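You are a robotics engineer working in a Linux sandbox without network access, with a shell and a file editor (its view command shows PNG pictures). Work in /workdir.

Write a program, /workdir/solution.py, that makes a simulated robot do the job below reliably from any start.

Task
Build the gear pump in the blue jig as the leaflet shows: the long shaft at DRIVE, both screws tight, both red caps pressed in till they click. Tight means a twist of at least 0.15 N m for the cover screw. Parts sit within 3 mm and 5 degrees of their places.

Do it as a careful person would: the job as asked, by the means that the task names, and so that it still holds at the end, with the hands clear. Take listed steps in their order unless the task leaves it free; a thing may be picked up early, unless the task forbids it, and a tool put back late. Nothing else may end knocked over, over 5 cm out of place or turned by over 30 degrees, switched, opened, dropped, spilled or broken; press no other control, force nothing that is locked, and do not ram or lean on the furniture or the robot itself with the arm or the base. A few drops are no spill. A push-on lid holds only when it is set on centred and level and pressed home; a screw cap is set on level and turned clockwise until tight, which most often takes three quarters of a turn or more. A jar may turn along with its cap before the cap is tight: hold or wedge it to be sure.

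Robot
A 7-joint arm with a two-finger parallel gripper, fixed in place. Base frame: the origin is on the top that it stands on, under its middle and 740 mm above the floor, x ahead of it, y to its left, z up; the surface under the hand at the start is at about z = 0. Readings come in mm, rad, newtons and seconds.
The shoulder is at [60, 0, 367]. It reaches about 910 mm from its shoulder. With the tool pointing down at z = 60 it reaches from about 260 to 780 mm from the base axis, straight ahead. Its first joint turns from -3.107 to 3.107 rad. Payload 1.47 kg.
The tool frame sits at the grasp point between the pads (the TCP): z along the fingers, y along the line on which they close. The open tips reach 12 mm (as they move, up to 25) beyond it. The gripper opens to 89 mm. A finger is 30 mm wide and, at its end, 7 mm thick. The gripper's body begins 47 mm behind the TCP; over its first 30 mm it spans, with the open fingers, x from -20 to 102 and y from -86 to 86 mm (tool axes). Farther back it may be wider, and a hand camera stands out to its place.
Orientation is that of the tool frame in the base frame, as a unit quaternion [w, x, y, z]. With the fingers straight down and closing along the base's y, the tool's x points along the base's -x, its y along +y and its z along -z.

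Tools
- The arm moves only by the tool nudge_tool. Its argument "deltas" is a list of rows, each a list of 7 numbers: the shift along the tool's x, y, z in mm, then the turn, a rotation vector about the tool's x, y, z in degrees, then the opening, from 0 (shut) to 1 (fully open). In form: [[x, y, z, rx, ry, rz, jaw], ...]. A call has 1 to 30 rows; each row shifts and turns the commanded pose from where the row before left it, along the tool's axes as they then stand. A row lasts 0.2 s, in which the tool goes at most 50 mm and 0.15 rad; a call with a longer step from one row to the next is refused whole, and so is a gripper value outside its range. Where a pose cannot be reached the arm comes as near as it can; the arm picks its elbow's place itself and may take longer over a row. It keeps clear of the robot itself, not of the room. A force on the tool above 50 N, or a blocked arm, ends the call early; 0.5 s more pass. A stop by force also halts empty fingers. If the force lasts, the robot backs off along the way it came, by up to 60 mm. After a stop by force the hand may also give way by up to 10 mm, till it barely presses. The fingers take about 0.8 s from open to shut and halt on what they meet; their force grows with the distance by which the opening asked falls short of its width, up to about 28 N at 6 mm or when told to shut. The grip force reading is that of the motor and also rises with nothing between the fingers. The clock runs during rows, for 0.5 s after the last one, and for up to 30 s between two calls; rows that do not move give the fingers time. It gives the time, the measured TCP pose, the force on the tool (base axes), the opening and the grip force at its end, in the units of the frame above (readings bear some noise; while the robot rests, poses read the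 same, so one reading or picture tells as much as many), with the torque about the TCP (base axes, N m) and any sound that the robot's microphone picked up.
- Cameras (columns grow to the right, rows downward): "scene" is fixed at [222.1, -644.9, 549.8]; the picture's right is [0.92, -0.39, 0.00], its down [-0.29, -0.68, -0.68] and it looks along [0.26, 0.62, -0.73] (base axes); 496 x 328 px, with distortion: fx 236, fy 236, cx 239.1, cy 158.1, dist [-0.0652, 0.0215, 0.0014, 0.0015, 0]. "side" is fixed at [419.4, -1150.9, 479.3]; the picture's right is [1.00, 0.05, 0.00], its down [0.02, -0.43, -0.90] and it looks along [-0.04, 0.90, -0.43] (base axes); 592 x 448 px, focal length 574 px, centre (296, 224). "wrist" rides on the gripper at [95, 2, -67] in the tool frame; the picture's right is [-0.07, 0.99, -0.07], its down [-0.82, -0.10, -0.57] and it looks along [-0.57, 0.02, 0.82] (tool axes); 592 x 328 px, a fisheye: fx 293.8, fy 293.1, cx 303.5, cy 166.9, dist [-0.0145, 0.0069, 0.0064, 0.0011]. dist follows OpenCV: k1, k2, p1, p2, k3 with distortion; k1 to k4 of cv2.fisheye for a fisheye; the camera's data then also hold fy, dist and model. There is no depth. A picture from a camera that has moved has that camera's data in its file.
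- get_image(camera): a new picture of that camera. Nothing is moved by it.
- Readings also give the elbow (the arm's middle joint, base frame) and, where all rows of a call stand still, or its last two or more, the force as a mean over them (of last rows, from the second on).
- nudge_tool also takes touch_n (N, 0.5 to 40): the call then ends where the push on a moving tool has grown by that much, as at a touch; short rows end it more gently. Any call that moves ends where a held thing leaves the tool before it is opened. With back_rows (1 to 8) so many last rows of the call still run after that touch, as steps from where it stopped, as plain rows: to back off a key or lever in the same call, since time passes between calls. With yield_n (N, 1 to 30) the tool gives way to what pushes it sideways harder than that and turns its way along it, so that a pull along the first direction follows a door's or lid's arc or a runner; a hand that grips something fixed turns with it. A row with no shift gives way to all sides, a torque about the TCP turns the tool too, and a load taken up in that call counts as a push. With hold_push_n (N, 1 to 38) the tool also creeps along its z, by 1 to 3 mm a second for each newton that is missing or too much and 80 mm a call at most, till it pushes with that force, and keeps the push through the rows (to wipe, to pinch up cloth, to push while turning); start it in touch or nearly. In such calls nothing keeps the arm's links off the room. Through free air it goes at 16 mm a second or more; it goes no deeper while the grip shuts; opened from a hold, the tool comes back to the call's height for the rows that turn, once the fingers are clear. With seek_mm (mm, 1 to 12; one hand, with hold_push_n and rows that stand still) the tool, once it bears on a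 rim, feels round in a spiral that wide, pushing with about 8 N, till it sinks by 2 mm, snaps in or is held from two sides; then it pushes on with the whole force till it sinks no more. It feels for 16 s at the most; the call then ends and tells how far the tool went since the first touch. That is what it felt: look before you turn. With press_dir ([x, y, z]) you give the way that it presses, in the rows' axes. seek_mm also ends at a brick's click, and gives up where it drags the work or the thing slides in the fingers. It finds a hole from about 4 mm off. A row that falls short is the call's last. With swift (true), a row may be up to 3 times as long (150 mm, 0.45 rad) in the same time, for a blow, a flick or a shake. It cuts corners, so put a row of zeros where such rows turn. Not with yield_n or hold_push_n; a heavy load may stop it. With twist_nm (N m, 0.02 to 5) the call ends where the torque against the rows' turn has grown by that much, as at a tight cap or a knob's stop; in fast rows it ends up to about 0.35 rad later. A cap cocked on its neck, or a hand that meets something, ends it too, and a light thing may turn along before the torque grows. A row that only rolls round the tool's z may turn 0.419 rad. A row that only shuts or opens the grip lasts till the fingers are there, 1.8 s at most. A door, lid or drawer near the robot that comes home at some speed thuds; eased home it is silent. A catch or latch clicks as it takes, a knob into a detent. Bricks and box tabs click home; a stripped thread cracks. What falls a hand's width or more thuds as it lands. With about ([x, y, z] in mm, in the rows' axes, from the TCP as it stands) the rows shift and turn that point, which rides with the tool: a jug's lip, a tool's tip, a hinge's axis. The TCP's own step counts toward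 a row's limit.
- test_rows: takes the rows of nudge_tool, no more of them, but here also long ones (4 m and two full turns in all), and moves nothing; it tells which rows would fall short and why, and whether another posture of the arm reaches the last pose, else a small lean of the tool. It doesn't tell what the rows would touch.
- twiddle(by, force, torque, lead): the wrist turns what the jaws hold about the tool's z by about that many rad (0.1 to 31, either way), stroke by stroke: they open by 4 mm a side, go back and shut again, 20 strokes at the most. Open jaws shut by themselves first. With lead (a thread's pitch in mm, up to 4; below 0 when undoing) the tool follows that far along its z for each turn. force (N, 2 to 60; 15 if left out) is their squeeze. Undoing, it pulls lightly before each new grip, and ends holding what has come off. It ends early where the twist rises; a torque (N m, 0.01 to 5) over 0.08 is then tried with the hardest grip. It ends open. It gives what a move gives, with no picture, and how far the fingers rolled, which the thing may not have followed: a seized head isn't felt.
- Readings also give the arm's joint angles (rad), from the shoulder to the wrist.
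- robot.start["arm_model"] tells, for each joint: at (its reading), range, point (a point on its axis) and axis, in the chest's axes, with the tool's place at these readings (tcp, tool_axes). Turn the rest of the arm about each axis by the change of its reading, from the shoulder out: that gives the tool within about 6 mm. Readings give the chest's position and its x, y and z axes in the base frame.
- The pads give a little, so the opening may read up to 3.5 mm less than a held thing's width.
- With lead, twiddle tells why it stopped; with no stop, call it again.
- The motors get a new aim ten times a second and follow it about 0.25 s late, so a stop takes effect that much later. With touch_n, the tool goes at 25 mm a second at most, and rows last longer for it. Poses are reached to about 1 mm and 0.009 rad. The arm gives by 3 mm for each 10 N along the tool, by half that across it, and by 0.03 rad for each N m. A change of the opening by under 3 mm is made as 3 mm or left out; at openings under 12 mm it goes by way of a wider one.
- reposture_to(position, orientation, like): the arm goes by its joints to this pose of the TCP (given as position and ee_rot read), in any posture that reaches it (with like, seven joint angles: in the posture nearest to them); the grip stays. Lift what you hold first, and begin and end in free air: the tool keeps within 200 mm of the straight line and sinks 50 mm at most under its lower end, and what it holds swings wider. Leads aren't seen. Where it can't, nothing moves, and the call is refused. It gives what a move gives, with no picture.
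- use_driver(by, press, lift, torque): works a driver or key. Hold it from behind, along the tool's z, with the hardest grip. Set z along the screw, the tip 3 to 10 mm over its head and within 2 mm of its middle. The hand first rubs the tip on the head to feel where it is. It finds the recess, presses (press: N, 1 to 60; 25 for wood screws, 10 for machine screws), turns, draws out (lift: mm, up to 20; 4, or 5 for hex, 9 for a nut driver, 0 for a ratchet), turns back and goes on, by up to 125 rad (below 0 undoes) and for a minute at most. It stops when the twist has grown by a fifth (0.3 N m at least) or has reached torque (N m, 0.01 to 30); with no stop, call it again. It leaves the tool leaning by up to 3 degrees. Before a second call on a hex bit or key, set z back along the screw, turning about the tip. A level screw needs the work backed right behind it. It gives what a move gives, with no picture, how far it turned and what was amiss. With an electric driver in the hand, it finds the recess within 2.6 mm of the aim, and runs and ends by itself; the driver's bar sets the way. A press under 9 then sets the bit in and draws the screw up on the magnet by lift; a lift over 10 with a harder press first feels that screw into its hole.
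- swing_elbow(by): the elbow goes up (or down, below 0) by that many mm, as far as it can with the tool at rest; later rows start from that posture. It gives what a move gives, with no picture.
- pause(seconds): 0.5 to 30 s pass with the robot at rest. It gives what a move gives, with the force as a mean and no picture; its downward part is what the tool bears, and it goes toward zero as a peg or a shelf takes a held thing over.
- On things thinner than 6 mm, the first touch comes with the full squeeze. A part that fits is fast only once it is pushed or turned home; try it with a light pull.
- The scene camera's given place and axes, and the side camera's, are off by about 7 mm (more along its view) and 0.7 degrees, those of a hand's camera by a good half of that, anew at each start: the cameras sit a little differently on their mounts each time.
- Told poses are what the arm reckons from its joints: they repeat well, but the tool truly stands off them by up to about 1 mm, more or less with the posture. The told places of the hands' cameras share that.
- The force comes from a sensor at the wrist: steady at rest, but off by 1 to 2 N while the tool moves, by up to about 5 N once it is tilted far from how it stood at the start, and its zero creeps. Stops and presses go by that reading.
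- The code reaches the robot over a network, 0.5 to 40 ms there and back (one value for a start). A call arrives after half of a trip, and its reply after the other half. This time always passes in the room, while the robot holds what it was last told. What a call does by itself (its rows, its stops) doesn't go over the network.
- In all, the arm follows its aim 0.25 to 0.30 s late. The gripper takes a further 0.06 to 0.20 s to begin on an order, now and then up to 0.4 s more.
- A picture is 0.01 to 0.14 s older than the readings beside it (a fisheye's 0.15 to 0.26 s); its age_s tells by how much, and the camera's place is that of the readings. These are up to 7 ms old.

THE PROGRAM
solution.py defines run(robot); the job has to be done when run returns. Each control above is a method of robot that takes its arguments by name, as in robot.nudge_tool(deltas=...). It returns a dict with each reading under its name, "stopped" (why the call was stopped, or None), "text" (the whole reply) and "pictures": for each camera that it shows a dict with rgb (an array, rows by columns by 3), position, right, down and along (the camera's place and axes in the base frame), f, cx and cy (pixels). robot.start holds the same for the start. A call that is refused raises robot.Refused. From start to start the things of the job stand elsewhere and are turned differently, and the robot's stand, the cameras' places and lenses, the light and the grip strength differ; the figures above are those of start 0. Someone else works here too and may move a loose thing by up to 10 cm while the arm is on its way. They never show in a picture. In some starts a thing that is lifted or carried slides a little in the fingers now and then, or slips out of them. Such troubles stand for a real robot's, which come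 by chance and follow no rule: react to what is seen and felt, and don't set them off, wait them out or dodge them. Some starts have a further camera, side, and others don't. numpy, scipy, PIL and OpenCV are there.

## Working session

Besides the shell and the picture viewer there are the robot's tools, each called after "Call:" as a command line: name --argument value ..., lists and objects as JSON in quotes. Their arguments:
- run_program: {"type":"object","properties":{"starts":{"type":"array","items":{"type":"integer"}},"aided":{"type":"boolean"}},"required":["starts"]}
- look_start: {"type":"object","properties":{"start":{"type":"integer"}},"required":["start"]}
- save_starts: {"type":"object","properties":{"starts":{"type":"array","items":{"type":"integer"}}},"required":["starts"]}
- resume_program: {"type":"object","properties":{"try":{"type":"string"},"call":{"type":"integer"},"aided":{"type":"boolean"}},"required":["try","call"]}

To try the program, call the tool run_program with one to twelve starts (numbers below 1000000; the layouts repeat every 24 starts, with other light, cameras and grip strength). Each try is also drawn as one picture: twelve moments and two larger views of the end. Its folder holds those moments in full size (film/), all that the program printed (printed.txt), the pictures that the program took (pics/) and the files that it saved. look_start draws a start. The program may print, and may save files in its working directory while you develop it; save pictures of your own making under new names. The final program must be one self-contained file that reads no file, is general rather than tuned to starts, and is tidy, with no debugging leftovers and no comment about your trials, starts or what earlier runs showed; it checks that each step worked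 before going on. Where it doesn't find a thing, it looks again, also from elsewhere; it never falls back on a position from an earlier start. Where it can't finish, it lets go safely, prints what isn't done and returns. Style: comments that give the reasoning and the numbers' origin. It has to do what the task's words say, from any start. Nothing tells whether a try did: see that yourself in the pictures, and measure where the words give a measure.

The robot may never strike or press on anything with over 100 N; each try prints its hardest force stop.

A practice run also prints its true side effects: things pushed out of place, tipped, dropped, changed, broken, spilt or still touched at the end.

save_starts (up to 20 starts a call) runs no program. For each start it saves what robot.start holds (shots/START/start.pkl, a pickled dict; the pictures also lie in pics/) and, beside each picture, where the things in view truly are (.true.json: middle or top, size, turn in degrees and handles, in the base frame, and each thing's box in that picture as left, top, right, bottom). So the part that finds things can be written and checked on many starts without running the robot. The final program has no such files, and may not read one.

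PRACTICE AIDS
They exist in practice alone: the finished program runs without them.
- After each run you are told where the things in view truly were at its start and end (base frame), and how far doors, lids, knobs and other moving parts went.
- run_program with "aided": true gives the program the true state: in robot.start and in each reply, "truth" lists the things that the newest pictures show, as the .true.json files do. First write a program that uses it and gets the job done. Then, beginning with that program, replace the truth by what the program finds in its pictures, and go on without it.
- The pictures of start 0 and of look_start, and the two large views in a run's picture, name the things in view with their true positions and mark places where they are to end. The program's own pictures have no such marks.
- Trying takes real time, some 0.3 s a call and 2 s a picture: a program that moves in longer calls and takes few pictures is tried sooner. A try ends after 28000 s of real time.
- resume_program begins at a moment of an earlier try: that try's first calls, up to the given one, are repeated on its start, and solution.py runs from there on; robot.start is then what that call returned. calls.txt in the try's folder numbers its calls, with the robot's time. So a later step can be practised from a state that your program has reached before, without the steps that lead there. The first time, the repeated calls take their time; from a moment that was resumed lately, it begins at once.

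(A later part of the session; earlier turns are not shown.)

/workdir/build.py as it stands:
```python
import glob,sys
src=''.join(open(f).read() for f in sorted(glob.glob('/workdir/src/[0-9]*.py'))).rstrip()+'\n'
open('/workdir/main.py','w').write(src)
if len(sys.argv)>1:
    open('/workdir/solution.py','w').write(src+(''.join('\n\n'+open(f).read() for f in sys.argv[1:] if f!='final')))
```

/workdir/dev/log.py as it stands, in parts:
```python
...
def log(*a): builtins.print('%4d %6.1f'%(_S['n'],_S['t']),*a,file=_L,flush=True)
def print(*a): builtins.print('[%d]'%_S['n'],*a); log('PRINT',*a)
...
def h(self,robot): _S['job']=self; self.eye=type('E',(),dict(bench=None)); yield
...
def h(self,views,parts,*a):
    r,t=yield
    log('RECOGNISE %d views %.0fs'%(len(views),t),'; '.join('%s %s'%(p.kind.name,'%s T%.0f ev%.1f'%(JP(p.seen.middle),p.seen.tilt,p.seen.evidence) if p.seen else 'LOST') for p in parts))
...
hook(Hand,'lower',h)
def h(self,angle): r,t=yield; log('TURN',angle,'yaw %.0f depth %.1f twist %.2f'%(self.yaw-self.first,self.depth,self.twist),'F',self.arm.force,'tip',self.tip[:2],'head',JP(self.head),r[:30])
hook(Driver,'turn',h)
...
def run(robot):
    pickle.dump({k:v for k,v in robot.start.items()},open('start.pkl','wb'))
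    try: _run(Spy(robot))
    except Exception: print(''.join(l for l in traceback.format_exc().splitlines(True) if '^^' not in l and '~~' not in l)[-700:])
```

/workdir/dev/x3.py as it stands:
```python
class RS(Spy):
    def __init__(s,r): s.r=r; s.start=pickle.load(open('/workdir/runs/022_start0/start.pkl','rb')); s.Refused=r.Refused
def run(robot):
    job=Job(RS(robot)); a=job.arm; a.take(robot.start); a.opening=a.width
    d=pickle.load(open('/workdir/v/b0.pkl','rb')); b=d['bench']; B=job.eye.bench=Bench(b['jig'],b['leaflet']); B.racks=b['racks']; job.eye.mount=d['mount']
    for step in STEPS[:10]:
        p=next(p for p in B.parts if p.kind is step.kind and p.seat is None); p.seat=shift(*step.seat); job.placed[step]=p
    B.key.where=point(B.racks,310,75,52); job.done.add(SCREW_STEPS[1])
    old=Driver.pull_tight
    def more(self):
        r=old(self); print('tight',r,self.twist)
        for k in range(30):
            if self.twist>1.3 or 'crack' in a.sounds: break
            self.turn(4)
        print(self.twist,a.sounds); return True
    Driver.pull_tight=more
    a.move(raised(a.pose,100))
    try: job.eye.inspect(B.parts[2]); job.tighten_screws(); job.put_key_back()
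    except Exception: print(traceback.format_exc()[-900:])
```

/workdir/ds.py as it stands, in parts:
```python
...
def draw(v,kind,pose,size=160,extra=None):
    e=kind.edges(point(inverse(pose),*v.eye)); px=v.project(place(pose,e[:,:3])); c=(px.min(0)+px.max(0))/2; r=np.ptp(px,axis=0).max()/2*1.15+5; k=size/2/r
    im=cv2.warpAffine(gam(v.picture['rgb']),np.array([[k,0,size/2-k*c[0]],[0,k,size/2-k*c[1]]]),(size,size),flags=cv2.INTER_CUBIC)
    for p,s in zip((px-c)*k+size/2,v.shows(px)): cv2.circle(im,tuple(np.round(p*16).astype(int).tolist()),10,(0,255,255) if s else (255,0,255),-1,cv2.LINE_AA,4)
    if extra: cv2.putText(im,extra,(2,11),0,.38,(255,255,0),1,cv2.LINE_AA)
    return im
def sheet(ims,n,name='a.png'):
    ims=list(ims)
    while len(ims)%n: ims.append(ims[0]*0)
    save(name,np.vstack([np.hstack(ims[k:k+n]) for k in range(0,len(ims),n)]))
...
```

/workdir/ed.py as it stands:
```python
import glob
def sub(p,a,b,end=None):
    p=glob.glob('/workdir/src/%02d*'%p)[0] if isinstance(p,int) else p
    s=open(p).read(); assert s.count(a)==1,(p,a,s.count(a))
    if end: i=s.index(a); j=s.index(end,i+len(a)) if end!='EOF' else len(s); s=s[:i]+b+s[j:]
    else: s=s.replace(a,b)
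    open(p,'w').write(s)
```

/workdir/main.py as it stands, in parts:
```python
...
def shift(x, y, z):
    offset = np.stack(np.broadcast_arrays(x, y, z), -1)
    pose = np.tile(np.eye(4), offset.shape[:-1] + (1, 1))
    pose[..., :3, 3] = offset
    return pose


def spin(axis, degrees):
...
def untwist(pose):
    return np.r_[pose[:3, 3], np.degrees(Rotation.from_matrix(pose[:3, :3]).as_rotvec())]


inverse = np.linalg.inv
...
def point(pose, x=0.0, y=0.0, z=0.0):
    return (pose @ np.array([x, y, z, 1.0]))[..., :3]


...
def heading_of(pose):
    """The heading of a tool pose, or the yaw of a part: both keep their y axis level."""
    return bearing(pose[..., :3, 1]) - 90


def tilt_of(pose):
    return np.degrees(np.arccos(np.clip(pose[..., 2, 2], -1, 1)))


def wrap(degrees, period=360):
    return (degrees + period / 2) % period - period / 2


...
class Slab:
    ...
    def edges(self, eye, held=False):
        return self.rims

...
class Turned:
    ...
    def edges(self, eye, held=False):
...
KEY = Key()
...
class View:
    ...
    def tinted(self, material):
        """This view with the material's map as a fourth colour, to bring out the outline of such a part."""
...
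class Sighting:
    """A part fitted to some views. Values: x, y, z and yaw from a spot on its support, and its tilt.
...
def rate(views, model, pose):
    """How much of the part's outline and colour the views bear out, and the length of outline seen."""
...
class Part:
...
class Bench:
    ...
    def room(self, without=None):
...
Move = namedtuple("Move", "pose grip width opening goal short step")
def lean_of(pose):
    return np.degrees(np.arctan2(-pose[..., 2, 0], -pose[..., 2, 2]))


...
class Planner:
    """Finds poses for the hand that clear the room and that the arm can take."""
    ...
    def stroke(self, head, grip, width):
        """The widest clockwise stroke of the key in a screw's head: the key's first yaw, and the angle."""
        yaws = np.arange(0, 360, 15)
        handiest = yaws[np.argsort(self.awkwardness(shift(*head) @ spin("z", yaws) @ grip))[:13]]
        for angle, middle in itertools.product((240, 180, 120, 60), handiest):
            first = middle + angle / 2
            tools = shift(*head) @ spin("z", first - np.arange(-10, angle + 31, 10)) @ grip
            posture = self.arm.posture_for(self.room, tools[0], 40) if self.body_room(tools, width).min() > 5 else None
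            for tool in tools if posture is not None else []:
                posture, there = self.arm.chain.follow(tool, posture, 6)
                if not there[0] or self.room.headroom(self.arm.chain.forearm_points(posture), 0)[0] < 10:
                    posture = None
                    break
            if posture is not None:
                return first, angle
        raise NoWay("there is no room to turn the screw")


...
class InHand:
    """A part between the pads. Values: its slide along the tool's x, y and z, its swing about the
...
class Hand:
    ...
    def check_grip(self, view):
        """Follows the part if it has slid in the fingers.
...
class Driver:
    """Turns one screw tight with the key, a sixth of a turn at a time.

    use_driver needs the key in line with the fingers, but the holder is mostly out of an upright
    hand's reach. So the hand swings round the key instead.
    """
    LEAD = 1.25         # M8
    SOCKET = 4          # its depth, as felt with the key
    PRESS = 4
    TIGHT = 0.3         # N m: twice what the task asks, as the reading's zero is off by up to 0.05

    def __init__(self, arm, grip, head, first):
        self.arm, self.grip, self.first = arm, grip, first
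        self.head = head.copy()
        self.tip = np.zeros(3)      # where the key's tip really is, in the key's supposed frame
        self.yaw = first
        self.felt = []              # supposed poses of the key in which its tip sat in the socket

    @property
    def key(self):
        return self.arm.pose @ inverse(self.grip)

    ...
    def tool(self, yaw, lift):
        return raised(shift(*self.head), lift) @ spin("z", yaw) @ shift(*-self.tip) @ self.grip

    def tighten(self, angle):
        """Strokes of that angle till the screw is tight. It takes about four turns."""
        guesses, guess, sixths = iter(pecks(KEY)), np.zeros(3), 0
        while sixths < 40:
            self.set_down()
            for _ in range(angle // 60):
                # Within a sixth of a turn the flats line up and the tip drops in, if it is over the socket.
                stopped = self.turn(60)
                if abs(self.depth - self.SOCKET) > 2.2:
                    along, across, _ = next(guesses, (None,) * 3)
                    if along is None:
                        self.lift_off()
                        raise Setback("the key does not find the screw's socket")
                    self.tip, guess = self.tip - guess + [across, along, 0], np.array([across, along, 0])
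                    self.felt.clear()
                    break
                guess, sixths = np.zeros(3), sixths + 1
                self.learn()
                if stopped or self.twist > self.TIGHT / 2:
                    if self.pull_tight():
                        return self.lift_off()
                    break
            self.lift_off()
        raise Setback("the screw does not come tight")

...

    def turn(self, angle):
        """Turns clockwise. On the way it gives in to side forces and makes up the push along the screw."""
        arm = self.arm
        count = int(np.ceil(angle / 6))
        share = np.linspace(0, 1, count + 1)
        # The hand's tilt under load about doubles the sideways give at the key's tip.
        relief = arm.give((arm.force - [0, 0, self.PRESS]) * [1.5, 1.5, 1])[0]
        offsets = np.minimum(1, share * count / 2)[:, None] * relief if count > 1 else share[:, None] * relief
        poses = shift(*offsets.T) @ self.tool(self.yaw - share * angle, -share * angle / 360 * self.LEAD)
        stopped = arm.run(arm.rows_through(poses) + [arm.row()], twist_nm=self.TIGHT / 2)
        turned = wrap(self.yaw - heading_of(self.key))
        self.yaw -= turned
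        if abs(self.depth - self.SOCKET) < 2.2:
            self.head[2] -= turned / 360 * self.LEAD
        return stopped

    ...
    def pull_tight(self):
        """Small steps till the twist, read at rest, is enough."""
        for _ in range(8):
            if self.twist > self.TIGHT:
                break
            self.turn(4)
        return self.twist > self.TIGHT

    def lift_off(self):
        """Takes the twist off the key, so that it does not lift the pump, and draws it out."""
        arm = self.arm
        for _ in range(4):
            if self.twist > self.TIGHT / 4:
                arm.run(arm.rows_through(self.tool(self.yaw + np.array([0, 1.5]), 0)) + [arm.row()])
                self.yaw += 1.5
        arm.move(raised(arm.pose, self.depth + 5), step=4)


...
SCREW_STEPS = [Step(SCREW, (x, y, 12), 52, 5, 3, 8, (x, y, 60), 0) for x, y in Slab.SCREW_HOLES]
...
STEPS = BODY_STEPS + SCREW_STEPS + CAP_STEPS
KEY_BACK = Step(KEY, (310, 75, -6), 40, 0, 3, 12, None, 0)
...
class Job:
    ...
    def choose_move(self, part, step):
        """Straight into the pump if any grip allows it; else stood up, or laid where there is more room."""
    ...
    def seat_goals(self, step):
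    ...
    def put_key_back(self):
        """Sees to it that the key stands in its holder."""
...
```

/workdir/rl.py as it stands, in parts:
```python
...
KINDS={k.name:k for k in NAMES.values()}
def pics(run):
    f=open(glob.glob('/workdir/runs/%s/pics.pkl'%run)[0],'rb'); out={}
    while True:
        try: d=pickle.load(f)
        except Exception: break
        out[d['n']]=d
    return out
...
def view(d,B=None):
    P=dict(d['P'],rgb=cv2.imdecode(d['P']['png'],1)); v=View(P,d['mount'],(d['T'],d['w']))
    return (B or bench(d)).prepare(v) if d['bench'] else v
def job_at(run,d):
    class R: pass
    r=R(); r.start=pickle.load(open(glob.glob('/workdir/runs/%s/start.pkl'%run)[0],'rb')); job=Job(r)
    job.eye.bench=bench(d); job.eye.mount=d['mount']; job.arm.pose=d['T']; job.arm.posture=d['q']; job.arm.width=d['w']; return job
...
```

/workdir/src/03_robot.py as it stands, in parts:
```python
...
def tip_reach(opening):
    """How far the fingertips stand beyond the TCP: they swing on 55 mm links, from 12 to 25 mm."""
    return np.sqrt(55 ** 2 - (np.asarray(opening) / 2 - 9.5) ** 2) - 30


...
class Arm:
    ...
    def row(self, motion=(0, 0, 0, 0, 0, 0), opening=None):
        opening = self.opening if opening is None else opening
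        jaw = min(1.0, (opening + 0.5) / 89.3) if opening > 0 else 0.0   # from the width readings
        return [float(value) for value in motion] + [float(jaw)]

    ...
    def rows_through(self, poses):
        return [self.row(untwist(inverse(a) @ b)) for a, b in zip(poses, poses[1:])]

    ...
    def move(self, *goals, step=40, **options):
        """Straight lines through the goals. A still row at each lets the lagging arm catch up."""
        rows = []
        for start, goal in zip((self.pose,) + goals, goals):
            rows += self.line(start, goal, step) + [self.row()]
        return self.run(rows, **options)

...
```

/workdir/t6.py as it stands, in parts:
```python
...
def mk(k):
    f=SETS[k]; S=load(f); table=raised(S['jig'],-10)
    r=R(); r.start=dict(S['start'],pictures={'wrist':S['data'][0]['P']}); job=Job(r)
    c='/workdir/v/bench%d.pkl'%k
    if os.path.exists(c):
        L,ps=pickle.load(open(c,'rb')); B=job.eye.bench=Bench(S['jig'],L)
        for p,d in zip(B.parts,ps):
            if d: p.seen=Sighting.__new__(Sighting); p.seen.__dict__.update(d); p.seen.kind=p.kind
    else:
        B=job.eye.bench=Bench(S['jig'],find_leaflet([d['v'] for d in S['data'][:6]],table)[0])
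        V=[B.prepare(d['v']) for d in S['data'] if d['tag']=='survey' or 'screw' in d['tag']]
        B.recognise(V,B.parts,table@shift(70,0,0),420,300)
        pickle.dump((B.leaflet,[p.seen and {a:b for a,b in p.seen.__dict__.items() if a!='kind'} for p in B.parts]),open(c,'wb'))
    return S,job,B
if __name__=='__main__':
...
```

```bash
cd /workdir && W=170 ./lg '028*' 14 112 | sed 's/tighten_screws\///; s/drive\/tighten\///' | grep -v "turn \[" | awk '!($1>66 && $1<84)'
```

```text
 14 459.5 put_key_back/find/close_views/picture PIC
 14 459.5 RECOGNISE 2 views 2s hex key [310.2 73.8 52.] T-0 ev9.8
 15 463.8 tamp/hover/travel [33. -16.3 114.4] F [0.4 -0.2 0.2] Tz -0.03 w 0.0 
 16 466.8 tamp/feel [33.5 -16. 85.] F [0.2 0.2 1.] Tz -0.02 w 0.0 stopped in row 12: the force on the tool changed by as much as was asked; the commanded p
 17 467.7 tamp [32.3 -15.6 113.9] F [0. 0.1 0.1] Tz -0.02 w 0.0 
 17 467.7 TAMP screw 0.8
 18 468.8 take/hover/travel [32.3 -15.6 129.1] F [-0.1 0.1 0.1] Tz -0.03 w 0.0 
 19 471.1 take/hover/travel [308.3 74.2 148.3] F [0.2 0. 0.] Tz -0.03 w 0.0 
 20 472.0 take/hover/travel [308.4 73.3 149.2] F [0. -0.1 0.3] Tz -0.03 w 40.0 
 21 474.1 take/feel [308. 73.3 114.9] F [-0.2 0. 0.4] Tz -0.02 w 40.0 
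 22 475.4 take/jaws [308. 73.2 115.] F [-0.2 -0.3 0.5] Tz -0.02 w 18.0 
 23 477.8 take [307.7 72.7 169.2] F [0.5 0.2 -0.4] Tz -0.04 w 18.0 
 24 478.8 drive/hover/travel [307.6 72.7 173.] F [0. 0.2 -0.4] Tz -0.04 w 18.0 
 25 482.2 drive/hover/travel [34.9 -17.5 202.] F [0.1 0.1 -0.4] Tz -0.02 w 18.0 
 26 483.2 drive/hover/travel [33.8 -17.9 201.6] F [0.2 0. -0.2] Tz -0.02 w 18.0 
 28 483.9 drive/picture PIC
 28 483.9 GRIP hex key tip moved [0. 0. 0.] rot [0. 0. -0.] q 0.84
 29 485.1 set_down [34.5 -17.3 201.3] F [0. 0.2 -0.3] Tz -0.03 w 18.0 
 30 486.6 set_down/feel [34. -17.4 185.] F [0.3 0.2 -0.2] Tz -0.02 w 18.0 
 31 487.8 set_down/feel [34.8 -17.4 182.2] F [0. 0.2 1.1] Tz -0.02 w 18.0 stopped in row 4: the force on the tool changed by as much as was a
 32 490.6 TURN 60 yaw -60 depth -0.5 twist -0.03 F [0.3 -0.7 3.6] tip [0. 0.] head [32.9 -15.8 60.8] 
 33 491.7 lift_off [31.2 -17. 183.8] F [-0.1 0.2 -0.3] Tz -0.04 w 18.0 
 34 494.2 set_down [33.4 -16.1 186.7] F [-0.1 -0.1 -0.1] Tz -0.03 w 18.0 
 35 495.8 set_down/feel [34. -16.8 181.] F [-0.2 -0.9 0.6] Tz -0.02 w 18.0 stopped in row 5: the force on the tool changed by as much as was 
 36 498.5 TURN 60 yaw -60 depth 3.0 twist -0.02 F [-1. -1.4 -1.6] tip [0. 2.] head [32.9 -15.8 60.6] 
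 37 501.2 TURN 60 yaw -120 depth 4.1 twist -0.04 F [-0.1 0.5 4.1] tip [-0. 2.] head [32.9 -17.5 60.4] 
 38 503.9 TURN 60 yaw -180 depth 4.2 twist -0.02 F [0.7 0.5 5.2] tip [0.8 0.8] head [32.7 -16. 60.2] 
 39 506.6 TURN 60 yaw -240 depth 4.2 twist -0.03 F [0.2 -0.1 3.3] tip [0.7 0.6] head [32.9 -16. 60.] 
 40 508.0 lift_off [32.9 -13.6 184.9] F [0.4 0.2 -0.3] Tz -0.02 w 18.0 
 41 514.5 set_down [33.4 -17.5 185.4] F [-0.4 0. -0.2] Tz -0.04 w 18.0 
 42 515.6 set_down [33.4 -17. 184.9] F [0.1 -0.1 -0.6] Tz -0.02 w 18.0 
 43 516.5 set_down/settle [34.6 -17.5 184.3] F [-0.1 -0.1 0.] Tz -0.03 w 18.0 
 44 517.5 set_down/settle [34.8 -17. 183.9] F [-0.1 0.1 0.1] Tz -0.03 w 18.0 
 45 518.6 set_down/feel [34.7 -17.1 181.1] F [-0.4 0.2 -0.4] Tz -0.03 w 18.0 stopped in row 3: the force on the tool changed by as much as wa
 46 521.4 TURN 60 yaw -60 depth 2.3 twist -0.03 F [0.8 -1.9 -1.2] tip [0.6 0.6] head [32.9 -16.1 59.8] 
 47 524.1 TURN 60 yaw -120 depth 3.9 twist -0.02 F [2.3 -0.8 2.4] tip [0.5 0.6] head [32.8 -16.1 59.6] 
 48 526.8 TURN 60 yaw -180 depth 3.7 twist -0.02 F [0. -1.8 4.1] tip [0.5 0.6] head [32.8 -16.1 59.3] 
 49 528.9 TURN 60 yaw -218 depth 3.9 twist -0.02 F [0.1 -0.3 0.5] tip [0.6 0.6] head [32.8 -16.1 59.2] stopped in row 8: the torque g
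 50 530.0 TURN 4 yaw -221 depth 3.9 twist 0.06 F [0.1 -0.2 0.7] tip [0.5 0.7] head [32.7 -16.2 59.2] stopped in row 2: the torque g
 51 531.0 TURN 4 yaw -224 depth 3.9 twist 0.07 F [0.5 -0.7 0.6] tip [0.5 0.7] head [32.7 -16.2 59.2] stopped in row 2: the torque g
 52 531.9 TURN 4 yaw -226 depth 3.9 twist -0.02 F [0.2 -0.2 0.4] tip [0.5 0.7] head [32.7 -16.2 59.2] stopped in row 2: the torque g
 53 532.8 TURN 4 yaw -228 depth 3.9 twist -0.01 F [0. -0.1 0.5] tip [0.5 0.7] head [32.7 -16.2 59.2] stopped in row 2: the torque g
 54 533.6 TURN 4 yaw -230 depth 3.9 twist -0.03 F [0.4 -0.2 0.4] tip [0.5 0.7] head [32.7 -16.2 59.2] stopped in row 2: the torque g
 55 534.5 TURN 4 yaw -231 depth 3.9 twist -0.02 F [0.6 -0.1 0.7] tip [0.5 0.7] head [32.7 -16.2 59.2] stopped in row 2: the torque g
 56 535.4 TURN 4 yaw -233 depth 3.9 twist -0.02 F [0.3 0. 0.9] tip [0.5 0.7] head [32.7 -16.2 59.2] stopped in row 2: the torque g
 57 536.3 TURN 4 yaw -235 depth 3.9 twist -0.03 F [0.2 -0.3 0.8] tip [0.5 0.7] head [32.7 -16.2 59.2] stopped in row 2: the torque g
 57 536.3 PRINT tight False -0.030489555696249983
 58 537.1 TURN 4 yaw -236 depth 3.9 twist -0.03 F [0.3 -0.5 0.6] tip [0.5 0.7] head [32.7 -16.2 59.2] stopped in row 2: the torque g
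 59 538.0 TURN 4 yaw -238 depth 3.8 twist -0.03 F [0.4 0. 0.6] tip [0.5 0.7] head [32.7 -16.2 59.1] stopped in row 2: the torque g
 60 538.9 TURN 4 yaw -239 depth 3.8 twist -0.02 F [-0.3 -0.2 0.8] tip [0.5 0.7] head [32.7 -16.2 59.1] stopped in row 2: the torque g
 61 539.8 TURN 4 yaw -241 depth 3.8 twist -0.00 F [0.6 -0.2 0.6] tip [0.5 0.7] head [32.7 -16.2 59.1] stopped in row 2: the torque g
 62 540.6 TURN 4 yaw -242 depth 4.0 twist -0.02 F [-0.2 0. 0.4] tip [0.5 0.7] head [32.7 -16.2 59.1] stopped in row 2: the torque g
 63 541.5 TURN 4 yaw -243 depth 4.0 twist 0.01 F [0.3 0. 0.4] tip [0.5 0.7] head [32.7 -16.2 59.1] stopped in row 2: the torque g
 64 542.4 TURN 4 yaw -244 depth 4.0 twist -0.02 F [0.6 -0.4 0.4] tip [0.5 0.7] head [32.7 -16.2 59.1] stopped in row 2: the torque g
 65 543.3 TURN 4 yaw -246 depth 4.0 twist -0.02 F [0.3 -0.2 0.8] tip [0.5 0.7] head [32.7 -16.2 59.1] stopped in row 2: the torque g
 66 544.1 TURN 4 yaw -247 depth 4.0 twist -0.00 F [-0.1 -0.1 1.] tip [0.5 0.7] head [32.7 -16.2 59.1] stopped in row 2: the torque g
 84 559.3 TURN 4 yaw -265 depth 3.7 twist 0.16 F [-0.5 0.3 0.9] tip [0.5 0.7] head [32.7 -16.2 59.1] stopped in row 2: the torque g
 85 560.1 TURN 4 yaw -265 depth 3.7 twist 0.10 F [0.4 -0.2 0.6] tip [0.5 0.7] head [32.7 -16.2 59.1] stopped in row 2: the torque g
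 86 560.9 TURN 4 yaw -266 depth 3.8 twist 0.07 F [0. 0.1 0.8] tip [0.5 0.7] head [32.7 -16.2 59.1] stopped in row 2: the torque g
 87 561.7 TURN 4 yaw -267 depth 3.8 twist 0.16 F [0.5 -0.2 0.6] tip [0.5 0.7] head [32.7 -16.2 59.] stopped in row 2: the torque g
 87 561.7 PRINT 0.1600790869455843 
 88 562.7 lift_off [34. -15.8 176.1] F [0.2 0. 0.8] Tz -0.02 w 18.0 
 89 564.0 lift_off [34. -15.5 185.2] F [0.3 0. -0.6] Tz -0.02 w 18.0 
 90 565.0 insert/hover/travel [34.3 -15.8 192.7] F [0.2 0.6 -0.4] Tz -0.01 w 18.0 
 91 568.2 insert/hover/travel [308.9 72.6 172.8] F [0. 0.2 -0.1] Tz -0.03 w 18.0 
 92 569.1 insert/hover/travel [308.5 73.8 172.6] F [0.2 0.1 -0.2] Tz -0.03 w 18.0 
 94 569.9 insert/picture PIC
 94 569.9 GRIP hex key tip moved [0. 0. 0.] rot [0. 0. -0.] q 0.63
 95 570.9 L [308.7 72.1 172.8] F [0.3 -0.5 -0.5] Tz -0.02 w 18.0 
 96 572.0 L/feel [308.2 73. 164.4] F [0.3 -0.2 0.1] Tz -0.03 w 18.0 
 97 576.1 L/feel [308.2 73.2 115.] F [0.2 -0.2 1.1] Tz -0.02 w 18.0 
 97 576.1 LOWERED hex key calls 3 off [-0.3 -0.4 -0.1 -0.2 -0.1 0.1]
 98 577.4 insert/let_go/jaws [308.2 73.2 114.9] F [0.1 -0.1 0.8] Tz -0.03 w 39.2 
 99 579.0 insert/let_go [308. 73.2 159.4] F [0.2 -0.1 0.3] Tz -0.03 w 39.2 
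 100 581.4 tamp/hover/travel [33.3 -16.2 114.5] F [0.7 -0.4 0.6] Tz -0.01 w 39.2 
 101 582.3 tamp/hover/travel [32.3 -15.2 113.9] F [0.2 0. 0.5] Tz -0.02 w 0.0 
 102 585.4 tamp/feel [34.3 -15.8 83.8] F [0. -0.1 0.8] Tz -0.02 w 0.0 stopped in row 13: the force on the tool changed by as much as was asked; the command
 103 586.3 tamp [32.9 -16. 114.] F [0.1 0.1 0.6] Tz -0.02 w 0.0 
 103 586.3 TAMP screw -0.4
 104 587.4 put_key_back/find/close_views/travel [32.8 -15.6 144.] F [0.1 0. 0.] Tz -0.02 w 0.0 
 105 589.6 put_key_back/find/close_views/travel [274. 121.1 143.8] F [-0.2 0.1 0.4] Tz -0.02 w 0.0 
 106 590.5 put_key_back/find/close_views/travel [274.7 121.2 137.6] F [0.8 0.2 0.7] Tz -0.05 w 0.0 
 108 591.2 put_key_back/find/close_views/picture PIC
 109 592.9 put_key_back/find/close_views/travel [252. 69.3 163.1] F [0.7 -0.2 1.2] Tz -0.03 w 0.0 
 110 593.9 put_key_back/find/close_views/travel [251.5 69.9 162.] F [-0.1 -0.2 0.1] Tz -0.02 w 0.0 
 112 594.6 put_key_back/find/close_views/picture PIC
 112 594.6 RECOGNISE 2 views 2s hex key [310.3 73.4 52.] T-0 ev10.1
```

```bash
cd /workdir && python3 - <<'E'
from ed import sub
sub('dev/x3.py','''        r=old(self); print('tight',r,self.twist)''','''        for lim in (.08,.12,.16,.2,.25,.3,.4,.5,.6,.8,1.,1.3):
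            t0=self.twist
            st=a.run(a.rows_through(self.tool(self.yaw-np.arange(21)*1.5,0)),twist_nm=lim); self.yaw-=wrap(self.yaw-heading_of(self.key)); t1=self.twist
            a.run([a.row()]*4)
            print('lim %.2f from %.2f yaw %.1f twist %.2f then %.2f depth %.1f w %.1f'%(lim,t0,self.yaw-self.first,t1,self.twist,self.depth,a.width),a.force,st[:20],a.sounds)
            if 'crack' in a.sounds or self.yaw-self.first<-290: break
        o=robot.get_image(camera='wrist'); print([t for t in o['truth'] if 'screw' in t['name'] or 'cover' in t['name']]); print(o['text'][-300:]); return True
''','    Driver.pull_tight')
sub('dev/x3.py','; job.put_key_back()','')
E
python3 build.py dev/log.py dev/x3.py
```

```text
(no output)
```

Call:
resume_program --try "014_start0" --call 303 --aided true

```text
start 0: the program ran to its end; ended at 629 s after 120 calls; force stops 0; side effects: none; picture: runs/029_start0/film.png
truly, at the start (base frame, mm): pump end plate middle [342.0, -153.0, 9.0], turned 149.0 degrees; pump housing middle [196.0, -393.0, 9.0], turned -89.0 degrees; drive gear middle [283.0, -495.0, 34.0], turned 156.0 degrees; idler gear middle [419.0, -570.0, 27.0], turned -46.0 degrees; pump cover middle [159.0, -193.0, 9.0], turned -30.0 degrees; bearing bush middle [317.0, -226.0, 7.0], turned 28.0 degrees; pump dowel middle [435.0, -456.0, 25.0], turned -46.0 degrees; bearing bush middle [330.0, -565.0, 7.0], turned -9.0 degrees; pump dowel middle [466.0, -488.0, 25.0], turned -46.0 degrees; cover screw middle [445.0, -400.0, 5.0], turned -140.0 degrees; cover screw middle [480.0, -621.0, 5.0], turned 113.0 degrees; port cap middle [425.0, -273.0, 8.0], turned 129.0 degrees; port cap middle [525.0, -420.0, 18.0],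 turned -46.0 degrees; leaflet middle [598.0, -152.0, 132.0], turned -40.0 degrees; yellow hex key middle [608.0, -500.0, 62.0], turned -46.0 degrees
truly, at the end (base frame, mm): pump end plate middle [347.0, -338.0, 24.0], turned 91.0 degrees; pump housing middle [347.0, -336.0, 42.0], turned -89.0 degrees; drive gear middle [347.0, -322.0, 54.0], turned 114.0 degrees; pump cover middle [347.0, -333.0, 60.0], turned -90.0 degrees; pump dowel middle [363.0, -368.0, 46.0], turned -91.0 degrees; cover screw middle [331.0, -367.0, 55.0], turned 101.0 degrees; cover screw middle [480.0, -621.0, 5.0], turned 113.0 degrees; port cap middle [425.0, -273.0, 8.0], turned 129.0 degrees; port cap middle [525.0, -420.0, 18.0], turned -46.0 degrees; yellow hex key middle [609.0, -500.0, 62.0], turned -47.0 degrees; leaflet middle [598.0, -152.0, 132.0], turned -40.0 degrees
[47] lim 0.08 from -0.04 yaw -160.7 twist 0.01 then -0.01 depth 4.0 w 18.0 [ 0.4 -0.1 -0.2] stopped in row 5: th 
[49] lim 0.12 from -0.01 yaw -161.2 twist -0.02 then -0.02 depth 4.0 w 18.0 [0.1 0.2 0.4] stopped in row 3: th 
[51] lim 0.16 from -0.02 yaw -162.2 twist -0.03 then -0.03 depth 4.0 w 18.0 [ 0.  -0.1  0.3] stopped in row 3: th 
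[53] lim 0.20 from -0.03 yaw -163.6 twist -0.03 then -0.03 depth 4.0 w 18.0 [0.  0.2 0.7] stopped in row 3: th 
[55] lim 0.25 from -0.03 yaw -165.4 twist -0.03 then -0.03 depth 4.1 w 18.0 [ 0.2 -0.2  0.3] stopped in row 3: th 
[57] lim 0.30 from -0.03 yaw -168.4 twist -0.04 then -0.02 depth 4.1 w 18.0 [ 0.1 -0.1  0.1] stopped in row 4: th 
[59] lim 0.40 from -0.02 yaw -176.0 twist 0.34 then 0.33 depth 4.1 w 18.0 [-0.8 -0.5  0.4] stopped in row 6: th 
[61] lim 0.50 from 0.33 yaw -205.2 twist 0.76 then 0.71 depth 3.9 w 18.4 [-3.   0.   1.1]  
[63] lim 0.60 from 0.71 yaw -234.4 twist 1.18 then 1.14 depth 4.0 w 21.2 [-4.3  0.4  1.6]  
[65] lim 0.80 from 1.14 yaw -263.5 twist 1.59 then 1.50 depth 3.9 w 27.2 [-2.7  1.2  0. ]  
[67] lim 1.00 from 1.50 yaw -292.6 twist 1.99 then 1.75 depth 4.1 w 32.8 [-1.8  2.4  0.4]  
[67] [{'name': 'pump cover', 'centre': [341.0, -328.0, 56.0], 'size': [92.0, 54.0, 18.0], 'yaw': -47.0, 'tilt': 2, 'foot_top_z': [46.0, 66.0]}, {'name': 'cover screw', 'centre': [351.0, -363.0, 46.0], 'size': [13.0, 13.0, 48.0], 'yaw': 143.0, 'tilt': 2, 'foot_top_z': [22.0, 70.0]}, {'name': 'cover screw', 'centre': [480.0, -621.0, 5.0], 'size': [13.0, 13.0, 48.0], 'yaw': 113.0, 'tilt': 85, 'foot_top_z': [-5.0, 15.0]}]
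[67] taken
[119] Traceback (most recent call last):
  File "solution.py", line 2290, in run
    try: job.eye.inspect(B.parts[2]); job.tighten_screws()
                                      ~~~~~~~~~~~~~~~~~~^^
  File "solution.py", line 2165, in tighten_screws
    raise Setback("a screw's head is not down on the cover")
<run_path>.Setback: a screw's head is not down on the cover
```

```bash
cd /workdir && python3 - <<'E'
from ed import sub
sub(9,'''    TIGHT = 0.3         # N m: twice what the task asks, as the reading's zero is off by up to 0.05
''','''    TIGHT = 0.3         # N m: twice what the task asks, and half of what pries the jaws open
''')
sub(9,'stopped = self.turn(60)','stopped = self.turn(60, twist_nm=self.TIGHT / 2)')
sub(9,'def turn(self, angle):','def turn(self, angle, **options):')
sub(9,'[arm.row()], twist_nm=self.TIGHT / 2)','[arm.row()], **options)')
sub(9,'''        """Small steps till the twist, read at rest, is enough."""
        for _ in range(8):
            if self.twist > self.TIGHT:
                break
            self.turn(4)
''','''        """Steps of about 0.08 N m till the twist is enough. A stop by twist would slacken it unread."""
        for _ in range(7):
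            if self.twist > self.TIGHT:
                break
            self.turn(6)
''')
sub(9,'''        for _ in range(4):
            if self.twist > self.TIGHT / 4:''','''        for _ in range(12):
            if self.twist > self.TIGHT / 5:''')
sub(8,'np.arange(-10, angle + 31, 10)','np.arange(-10, angle + 41, 10)')
sub(8,'first = middle + angle / 2','first = middle + angle / 2 + 15')
sub('dev/log.py','def h(self,angle): r,t','def h(self,angle,**k): r,t')
sub('t6.py','''    return S,job,B''','''    if not B.key.seen:
        p=B.key; p.seen=Sighting.__new__(Sighting); p.seen.kind=KEY; p.seen.pose=B.racks@shift(310,75,-6)@spin('z',90); p.seen.tilt=0; p.seen.floor=B.racks[2,3]+40
    return S,job,B''')
E
python3 build.py; cat > t4.py <<'E'
from t6 import *
for k in sys.argv[1:]:
    S,job,B=mk(int(k)); jy=heading_of(B.jig); print(S['name'])
    for step in STEPS:
        ps=[p for p in B.parts if p.kind is step.kind and p.seen]
        if not ps: print(step.kind.name,'lost'); continue
        part=min(ps,key=lambda p:p.seen.tilt>20)
        for k in range(4):
            t=time.time(); T=tilt_of(part.seen.pose)
            try: m=job.choose_move(part,step)
            except Setback as e: print('  !!',step.kind.name,e,round(time.time()-t),point(inverse(B.jig)@part.seen.pose),T); break
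            a,b=m.pose@m.grip,m.goal@m.grip
            if time.time()-t>5 or m.step is not step or k or m.opening-m.width<6 or len(sys.argv)==2:
              print('   %s T%.0f %.0fs seat=%s pick h%.0f l%.0f place h%.0f l%.0f w%.0f open%.0f short%.0f'%(part.kind.name,T,time.time()-t,m.step and m.step.seat[:2],wrap(heading_of(a)-jy),lean_of(a),wrap(heading_of(b)-jy),lean_of(b),m.width,m.opening,m.short),point(inverse(B.jig)@m.goal).round() if not m.step else '')
            if m.step is step: break
            part.seen.pose=m.goal if tilt_of(m.goal)>40 else shift(*point(m.goal))@spin('z',heading_of(m.goal))
        part.seen=None; part.seat=shift(*step.seat)
        if step is SCREW_STEPS[-1]:
            t=time.time(); P=Planner(job.arm,B.room(B.key)); m=P.move(B.key.seen,job.seat_goals(KEY_BACK))
            if not m: print('  !! key'); continue
            a=m.pose@m.grip; print('   key h%.0f l%.0f'%(wrap(heading_of(a)-jy),lean_of(a)),[P.stroke(point(B.pump,*s.spot),m.grip,18)[1] for s in SCREW_STEPS],round(time.time()-t))
E
(python3 t4.py 0 1 2 3 4 5 > v/o1.txt 2>&1 & python3 t4.py 6 7 8 9 10 11 > v/o2.txt 2>&1; wait); cat v/o1.txt v/o2.txt
```

```text
018_start13
   drive gear T101 2s seat=None pick h92 l-3 place h17 l-3 w30 open40 short-0 [-52. 121.  10.]
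   drive gear T101 1s seat=(-12.5, 0) pick h-163 l17 place h-58 l-84 w12 open22 short-0 
   idler gear T56 1s seat=None pick h-71 l0 place h177 l-56 w30 open40 short-0 [-20. 130. -10.]
   idler gear T0 1s seat=(12.5, 0) pick h-138 l0 place h-27 l0 w12 open22 short-0 
   screw T86 1s seat=None pick h-150 l-7 place h-120 l-7 w48 open58 short-0 [ -21. -118.   -6.]
   screw T86 0s seat=(33, -16) pick h150 l2 place h-80 l-84 w13 open23 short8 
   screw T86 1s seat=None pick h-106 l0 place h-121 l0 w48 open51 short-0 [ -21. -118.   -6.]
   screw T86 1s seat=(-33, 16) pick h149 l2 place h160 l-84 w13 open23 short8 
   key h-180 l0 [240, 240] 0
   cap T90 1s seat=None pick h-118 l1 place h-28 l1 w16 open26 short-0 [  -9. -125.   -2.]
   cap T90 1s seat=(0, -17.4) pick h152 l6 place h-90 l-84 w16 open26 short2 
   cap T0 0s seat=(0, 17.4) pick h126 l0 place h-124 l0 w16 open23 short-0 
   cap T90 1s seat=None pick h66 l1 place h-24 l1 w16 open26 short-0 [  -9. -126.   -2.]
   cap T90 0s seat=(0, -17.4) pick h156 l6 place h-90 l-84 w16 open26 short2 
018_start4
   bush T0 3s seat=(12.5, 0) pick h95 l-0 place h178 l0 w18 open23 short9 
idler gear lost
  !! screw no grip was found that clears what stands near 1 [379.79 -79.    -6.11] 85.50005965711756
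  !! screw no grip was found that clears what stands near 1 [249.07  39.46  -6.11] 85.50006625262887
   key h-180 l-12 [240, 240] 0
019_start1
dowel lost
   idler gear T95 1s seat=None pick h48 l15 place h-117 l-70 w30 open40 short-0 [   0. -120.  -10.]
   idler gear T0 0s seat=(12.5, 0) pick h171 l0 place h-180 l0 w12 open22 short-0 
   screw T86 1s seat=None pick h-175 l-21 place h-115 l-21 w48 open58 short-0 [ -22. -110.   -6.]
   screw T86 0s seat=(33, -16) pick h155 l2 place h-80 l-84 w13 open23 short8 
  !! screw no grip was found that clears what stands near 1 [228.84 111.54  -6.11] 85.49998782092263
   key h-180 l-4 [240, 240] 0
   cap T90 1s seat=None pick h157 l8 place h-8 l8 w16 open23 short-0 [ -10. -119.   -2.]
   cap T90 1s seat=(0, -17.4) pick h172 l6 place h-90 l-84 w16 open26 short2 
   cap T0 0s seat=(0, 17.4) pick h126 l0 place h-124 l0 w16 open23 short-0 
   cap T90 1s seat=None pick h48 l1 place h-27 l1 w16 open21 short-0 [  -9. -115.   -2.]
   cap T90 0s seat=(0, -17.4) pick h153 l6 place h-90 l-84 w16 open26 short2 
019_start18
   bush T0 6s seat=None pick h-118 l7 place h-163 l7 w18 open28 short-0 [ -0. 130. -10.]
   bush T0 0s seat=(-12.5, 0) pick h-154 l0 place h-178 l0 w18 open28 short8 
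   idler gear T89 2s seat=None pick h-84 l26 place h-180 l-63 w30 open40 short-0 [  0. 130. -10.]
   idler gear T0 1s seat=(12.5, 0) pick h-171 l0 place h-27 l0 w12 open22 short-0 
   screw T86 1s seat=None pick h41 l-2 place h-4 l-2 w8 open15 short-0 [ -24. -129.   -6.]
   screw T86 0s seat=(33, -16) pick h176 l2 place h-80 l-84 w13 open23 short8 
  !! screw no grip was found that clears what stands near 1 [322.27  21.65  -6.11] 85.50021944037408
   key h-180 l0 [240, 240] 0
   cap T90 1s seat=None pick h-75 l-13 place h0 l-13 w16 open26 short-0 [ -10. -130.   -2.]
   cap T90 0s seat=(0, -17.4) pick h-180 l6 place h-90 l-84 w16 open26 short2 
019_start2
  !! bush no grip was found that clears what stands near 7 [-258.96   28.22  -10.  ] 0.00012051522340664128
   drive gear T91 4s seat=None pick h-21 l14 place h-36 l14 w30 open40 short-0 [ -27. -110.    5.]
   drive gear T91 1s seat=(-12.5, 0) pick h144 l7 place h-48 l-84 w12 open22 short-0 
   key h180 l-4 [240, 240] 0
   cap T90 1s seat=None pick h164 l-20 place h-46 l-20 w16 open26 short-0 [  -7. -123.   -2.]
   cap T90 1s seat=(0, -17.4) pick h134 l6 place h-90 l-84 w16 open26 short2 
   cap T0 0s seat=(0, 17.4) pick h108 l0 place h-142 l0 w16 open26 short-0 
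   cap T90 1s seat=None pick h102 l1 place h-18 l1 w16 open26 short-0 [ -10. -127.   -2.]
   cap T90 1s seat=(0, -17.4) pick h162 l6 place h-90 l-84 w16 open26 short2 
019_start27
dowel lost
   screw T86 1s seat=None pick h-90 l21 place h150 l21 w48 open58 short-0 [352. -99.  -6.]
   screw T86 0s seat=(33, -16) pick h60 l2 place h-30 l-84 w13 open23 short8 
   screw T86 1s seat=None pick h92 l-2 place h-178 l-2 w8 open18 short-0 [ 34. 121.  -6.]
   screw T86 1s seat=(-33, 16) pick h2 l9 place h40 l-77 w13 open23 short19 
   key h-0 l6 [240, 240] 0
   cap T90 1s seat=None pick h-88 l-20 place h-148 l-20 w16 open26 short-0 [ 18. 125.  -2.]
   cap T90 2s seat=None pick h-148 l1 place h-103 l1 w16 open26 short-0 [ 342. -110.   -2.]
   cap T90 2s seat=None pick h-103 l1 place h-178 l1 w16 open26 short-0 [ 20. 120.  -2.]
   cap T90 2s seat=None pick h-178 l1 place h-103 l1 w16 open26 short-0 [ 342. -110.   -2.]
   cap T90 1s seat=None pick h56 l21 place h131 l21 w20 open30 short-0 [ 18. 126.  -2.]
   cap T90 1s seat=None pick h-139 l1 place h-124 l1 w16 open26 short-0 [ 346. -112.   -2.]
   cap T90 2s seat=None pick h-124 l1 place h-154 l1 w16 open26 short-0 [ 19. 124.  -2.]
   cap T90 1s seat=None pick h-154 l1 place h-124 l1 w16 open26 short-0 [ 346. -112.   -2.]
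019_start6
   idler gear T91 2s seat=None pick h84 l26 place h-178 l-63 w30 open40 short-0 [  -0. -130.  -10.]
   idler gear T0 1s seat=(12.5, 0) pick h155 l0 place h-27 l0 w12 open22 short-0 
   screw T86 1s seat=None pick h-174 l-21 place h-84 l-21 w48 open58 short-0 [-24. 117.  -6.]
   screw T86 0s seat=(-33, 16) pick h-174 l2 place h160 l-84 w13 open23 short8 
   key h-180 l-6 [240, 240] 0
   cap T90 1s seat=(0, -17.4) pick h111 l6 place h-90 l-84 w16 open26 short2 
   cap T0 0s seat=(0, 17.4) pick h126 l0 place h-124 l0 w16 open23 short-0 
019_start9
   idler gear T54 1s seat=None pick h164 l-26 place h-158 l28 w30 open40 short-0 [  0. 130. -10.]
   idler gear T0 1s seat=(12.5, 0) pick h-149 l0 place h-27 l0 w12 open22 short-0 
  !! screw no grip was found that clears what stands near 1 [335.52 -54.18  -6.11] 85.50001918753888
   screw T86 1s seat=None pick h-160 l-2 place h-25 l-2 w8 open12 short-0 [ -22. -120.   -6.]
   screw T86 1s seat=(-33, 16) pick h155 l9 place h150 l-77 w13 open23 short12 
   key h180 l-18 [240, 240] 0
   cap T90 1s seat=None pick h152 l0 place h-118 l0 w20 open30 short-0 [  -9. -125.   -2.]
   cap T90 0s seat=(0, -17.4) pick h152 l6 place h-90 l-84 w16 open26 short2 
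020_start16
   drive gear T108 3s seat=None pick h-92 l-3 place h28 l-3 w30 open40 short-0 [-28. 115.  16.]
   drive gear T108 1s seat=(-12.5, 0) pick h-152 l24 place h-58 l-84 w12 open22 short-0 
  !! screw no grip was found that clears what stands near 1 [214.54  26.76  -6.11] 85.49941932187703
   key h-180 l-4 [240, 240] 0
   cap T90 1s seat=(0, -17.4) pick h178 l6 place h-90 l-84 w16 open26 short2 
   cap T0 0s seat=(0, 17.4) pick h126 l0 place h-124 l0 w16 open23 short-0 
020_start26
  !! bush no grip was found that clears what stands near 7 [-259.     27.54  -10.  ] 0.00028566735460726616
   drive gear T118 2s seat=None pick h-117 l-6 place h-12 l-6 w30 open40 short-0 [ -29. -124.   27.]
   drive gear T118 3s seat=None pick h-12 l-6 place h-12 l-6 w12 open22 short-0 [-29. 136.  27.]
   drive gear T118 3s seat=None pick h-12 l-6 place h-12 l-6 w12 open22 short-0 [ -29. -124.   27.]
   drive gear T118 3s seat=None pick h-12 l-6 place h-12 l-6 w12 open22 short-0 [-29. 136.  27.]
   key h-180 l-4 [240, 240] 0
   cap T90 1s seat=None pick h163 l-20 place h-47 l-20 w16 open26 short-0 [  -7. -123.   -2.]
   cap T90 1s seat=(0, -17.4) pick h133 l6 place h-90 l-84 w16 open26 short2 
   cap T0 0s seat=(0, 17.4) pick h108 l0 place h-142 l0 w16 open26 short-0 
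   cap T90 1s seat=None pick h102 l1 place h-18 l1 w16 open26 short-0 [ -10. -127.   -2.]
   cap T90 1s seat=(0, -17.4) pick h162 l6 place h-90 l-84 w16 open26 short2 
020_start37
   drive gear T102 2s seat=None pick h91 l3 place h31 l3 w30 open40 short-0 [-38. 113.  10.]
   drive gear T102 1s seat=(-12.5, 0) pick h-149 l18 place h-58 l-84 w12 open22 short-0 
   idler gear T56 1s seat=None pick h-71 l-0 place h177 l-56 w30 open40 short-0 [-10. 130. -10.]
   idler gear T0 1s seat=(12.5, 0) pick h-174 l0 place h-27 l0 w12 open22 short-0 
   screw T85 1s seat=None pick h-150 l-7 place h-120 l-7 w48 open58 short-0 [ -21. -118.   -6.]
   screw T85 0s seat=(33, -16) pick h150 l1 place h-80 l-84 w13 open23 short8 
   screw T85 0s seat=(-33, 16) pick h164 l1 place h150 l-84 w13 open16 short2 
   key h-180 l0 [240, 240] 0
   cap T90 1s seat=None pick h66 l1 place h-9 l1 w16 open26 short-0 [ -10. -128.   -2.]
   cap T90 1s seat=(0, -17.4) pick h171 l6 place h-90 l-84 w16 open26 short2 
   cap T0 0s seat=(0, 17.4) pick h108 l0 place h-142 l0 w16 open26 short-0 
   cap T90 1s seat=None pick h-117 l1 place h-27 l1 w16 open26 short-0 [  -9. -125.   -2.]
   cap T90 0s seat=(0, -17.4) pick h153 l6 place h-90 l-84 w16 open26 short2 
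020_start51
   screw T86 1s seat=None pick h-90 l21 place h150 l21 w48 open58 short-0 [352. -89.  -6.]
   screw T86 1s seat=(33, -16) pick h60 l2 place h-30 l-84 w13 open23 short8 
   screw T85 1s seat=None pick h89 l-1 place h179 l-1 w8 open18 short-0 [ 34. 119.  -6.]
   screw T85 1s seat=(-33, 16) pick h-1 l1 place h-40 l-84 w13 open23 short19 
   key h0 l6 [240, 240] 0
   cap T90 1s seat=None pick h-87 l-20 place h-147 l-20 w16 open26 short-0 [ 18. 125.  -2.]
   cap T90 2s seat=None pick h-147 l1 place h-102 l1 w16 open26 short-0 [ 342. -100.   -2.]
   cap T90 2s seat=None pick h-102 l1 place h-177 l1 w16 open26 short-0 [ 20. 120.  -2.]
   cap T90 2s seat=None pick h-177 l1 place h-102 l1 w16 open26 short-0 [ 342. -100.   -2.]
   cap T90 0s seat=None pick h53 l21 place h128 l21 w20 open30 short-0 [ 18. 126.  -2.]
   cap T90 1s seat=None pick h-142 l1 place h-127 l1 w16 open26 short-0 [ 346. -102.   -2.]
   cap T90 1s seat=None pick h-127 l1 place h-157 l1 w16 open26 short-0 [ 19. 124.  -2.]
   cap T90 1s seat=None pick h-157 l1 place h-127 l1 w16 open26 short-0 [ 346. -102.   -2.]
```

```bash
cd /workdir && cat > t12.py <<'E'
from rl import *
rng=np.random.default_rng(1); ims=[]
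for run in sys.argv[1:]:
  D=pics(run); last=None
  for n,d in D.items():
    if d['held'] and n<900:
        kind=KINDS[d['held'][0]]; job=job_at(run,d); v=view(d); H=job.hand; H.part=Part(kind); g=d['held'][1][1]; w=d['held'][1][2]; out=[]
        for e in ([0,0,0],[3,0,0],[0,-3,0],[-3,0,0],[0,0,6],[0,0,-6]):
            p=tip_reach(w)-7; g1=g@shift(e[0],0,e[1]+p)@spin('y',e[2])@shift(0,0,-p)
            H.move=Move(*d['held'][1])._replace(grip=g1); H.check_grip(v); g2=H.move.grip
            out.append('   keep    ' if g2 is g1 else '%4.1f %4.1f %3.0f'%tuple(np.r_[(point(inverse(g2))-point(inverse(g)))[[0,2]],untwist(inverse(g2)@g)[4]]))
        print(n,kind.name[:6],'q%.2f'%rate([v.tinted(kind.material)],InHand(kind,d['T'],g,w),d['T']@inverse(g))[0],' | '.join(out))
        K=type('K',(),dict(edges=staticmethod(lambda eye:kind.edges(eye,True)))); ims.append(draw(v,K,d['T']@inverse(g),180,str(n)))
sheet(ims[:14],7)
E
python3 t12.py '022*' | head -20
```

```text
98 end pl q0.47    keep     | -0.0  1.2   0 | -0.0  1.2   0 |  0.0  1.2   0 | -0.0  1.2   0 |  0.0  1.2   0
131 bush q0.62    keep     | -0.9  1.8   0 | -1.0  1.9  -0 |  0.1  0.7  -0 |    keep     |    keep    
174 bush q0.74    keep     |  0.2  0.5   0 |  0.1  0.6   0 |  0.3  0.3  -0 |    keep     |    keep    
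233 dowel q0.00    keep     |    keep     |    keep     |    keep     |    keep     |    keep    
289 dowel q0.05    keep     |    keep     |    keep     |    keep     |    keep     |    keep    
337 housin q0.46  0.1  0.6  -1 | -0.0  0.6  -1 | -0.1  0.7  -1 |  0.3  0.7  -0 | -0.2  0.7  -1 | -0.0  0.6  -1
368 drive  q0.55    keep     | -1.2  1.9   0 | -1.2  1.9   0 | -1.2  1.8   0 | -1.3  2.0   0 | -1.2  1.7   0
403 idler  q0.57    keep     | -1.1  1.3  -1 | -1.1  1.4  -1 | -1.0  1.2  -1 |    keep     |    keep    
586 idler  q0.25 -11.3 -1.2 -18 | -11.1 -1.8 -19 |    keep     |    keep     | -11.1 -1.8 -19 | -8.9  1.3 -11
650 idler  q0.58    keep     | -1.5  1.4  -1 | -1.5  1.4  -2 | -1.4  1.2  -2 |    keep     | -1.4  1.2  -2
695 cover q0.68    keep     | -0.2  1.1  -1 | -0.2  1.1  -1 | -0.2  1.1  -1 | -0.2  1.1  -1 | -0.2  1.1  -1
734 screw q0.73    keep     |  0.0  0.1   0 |  0.0  0.1   0 |  0.8 -0.4   0 |    keep     |    keep    
```

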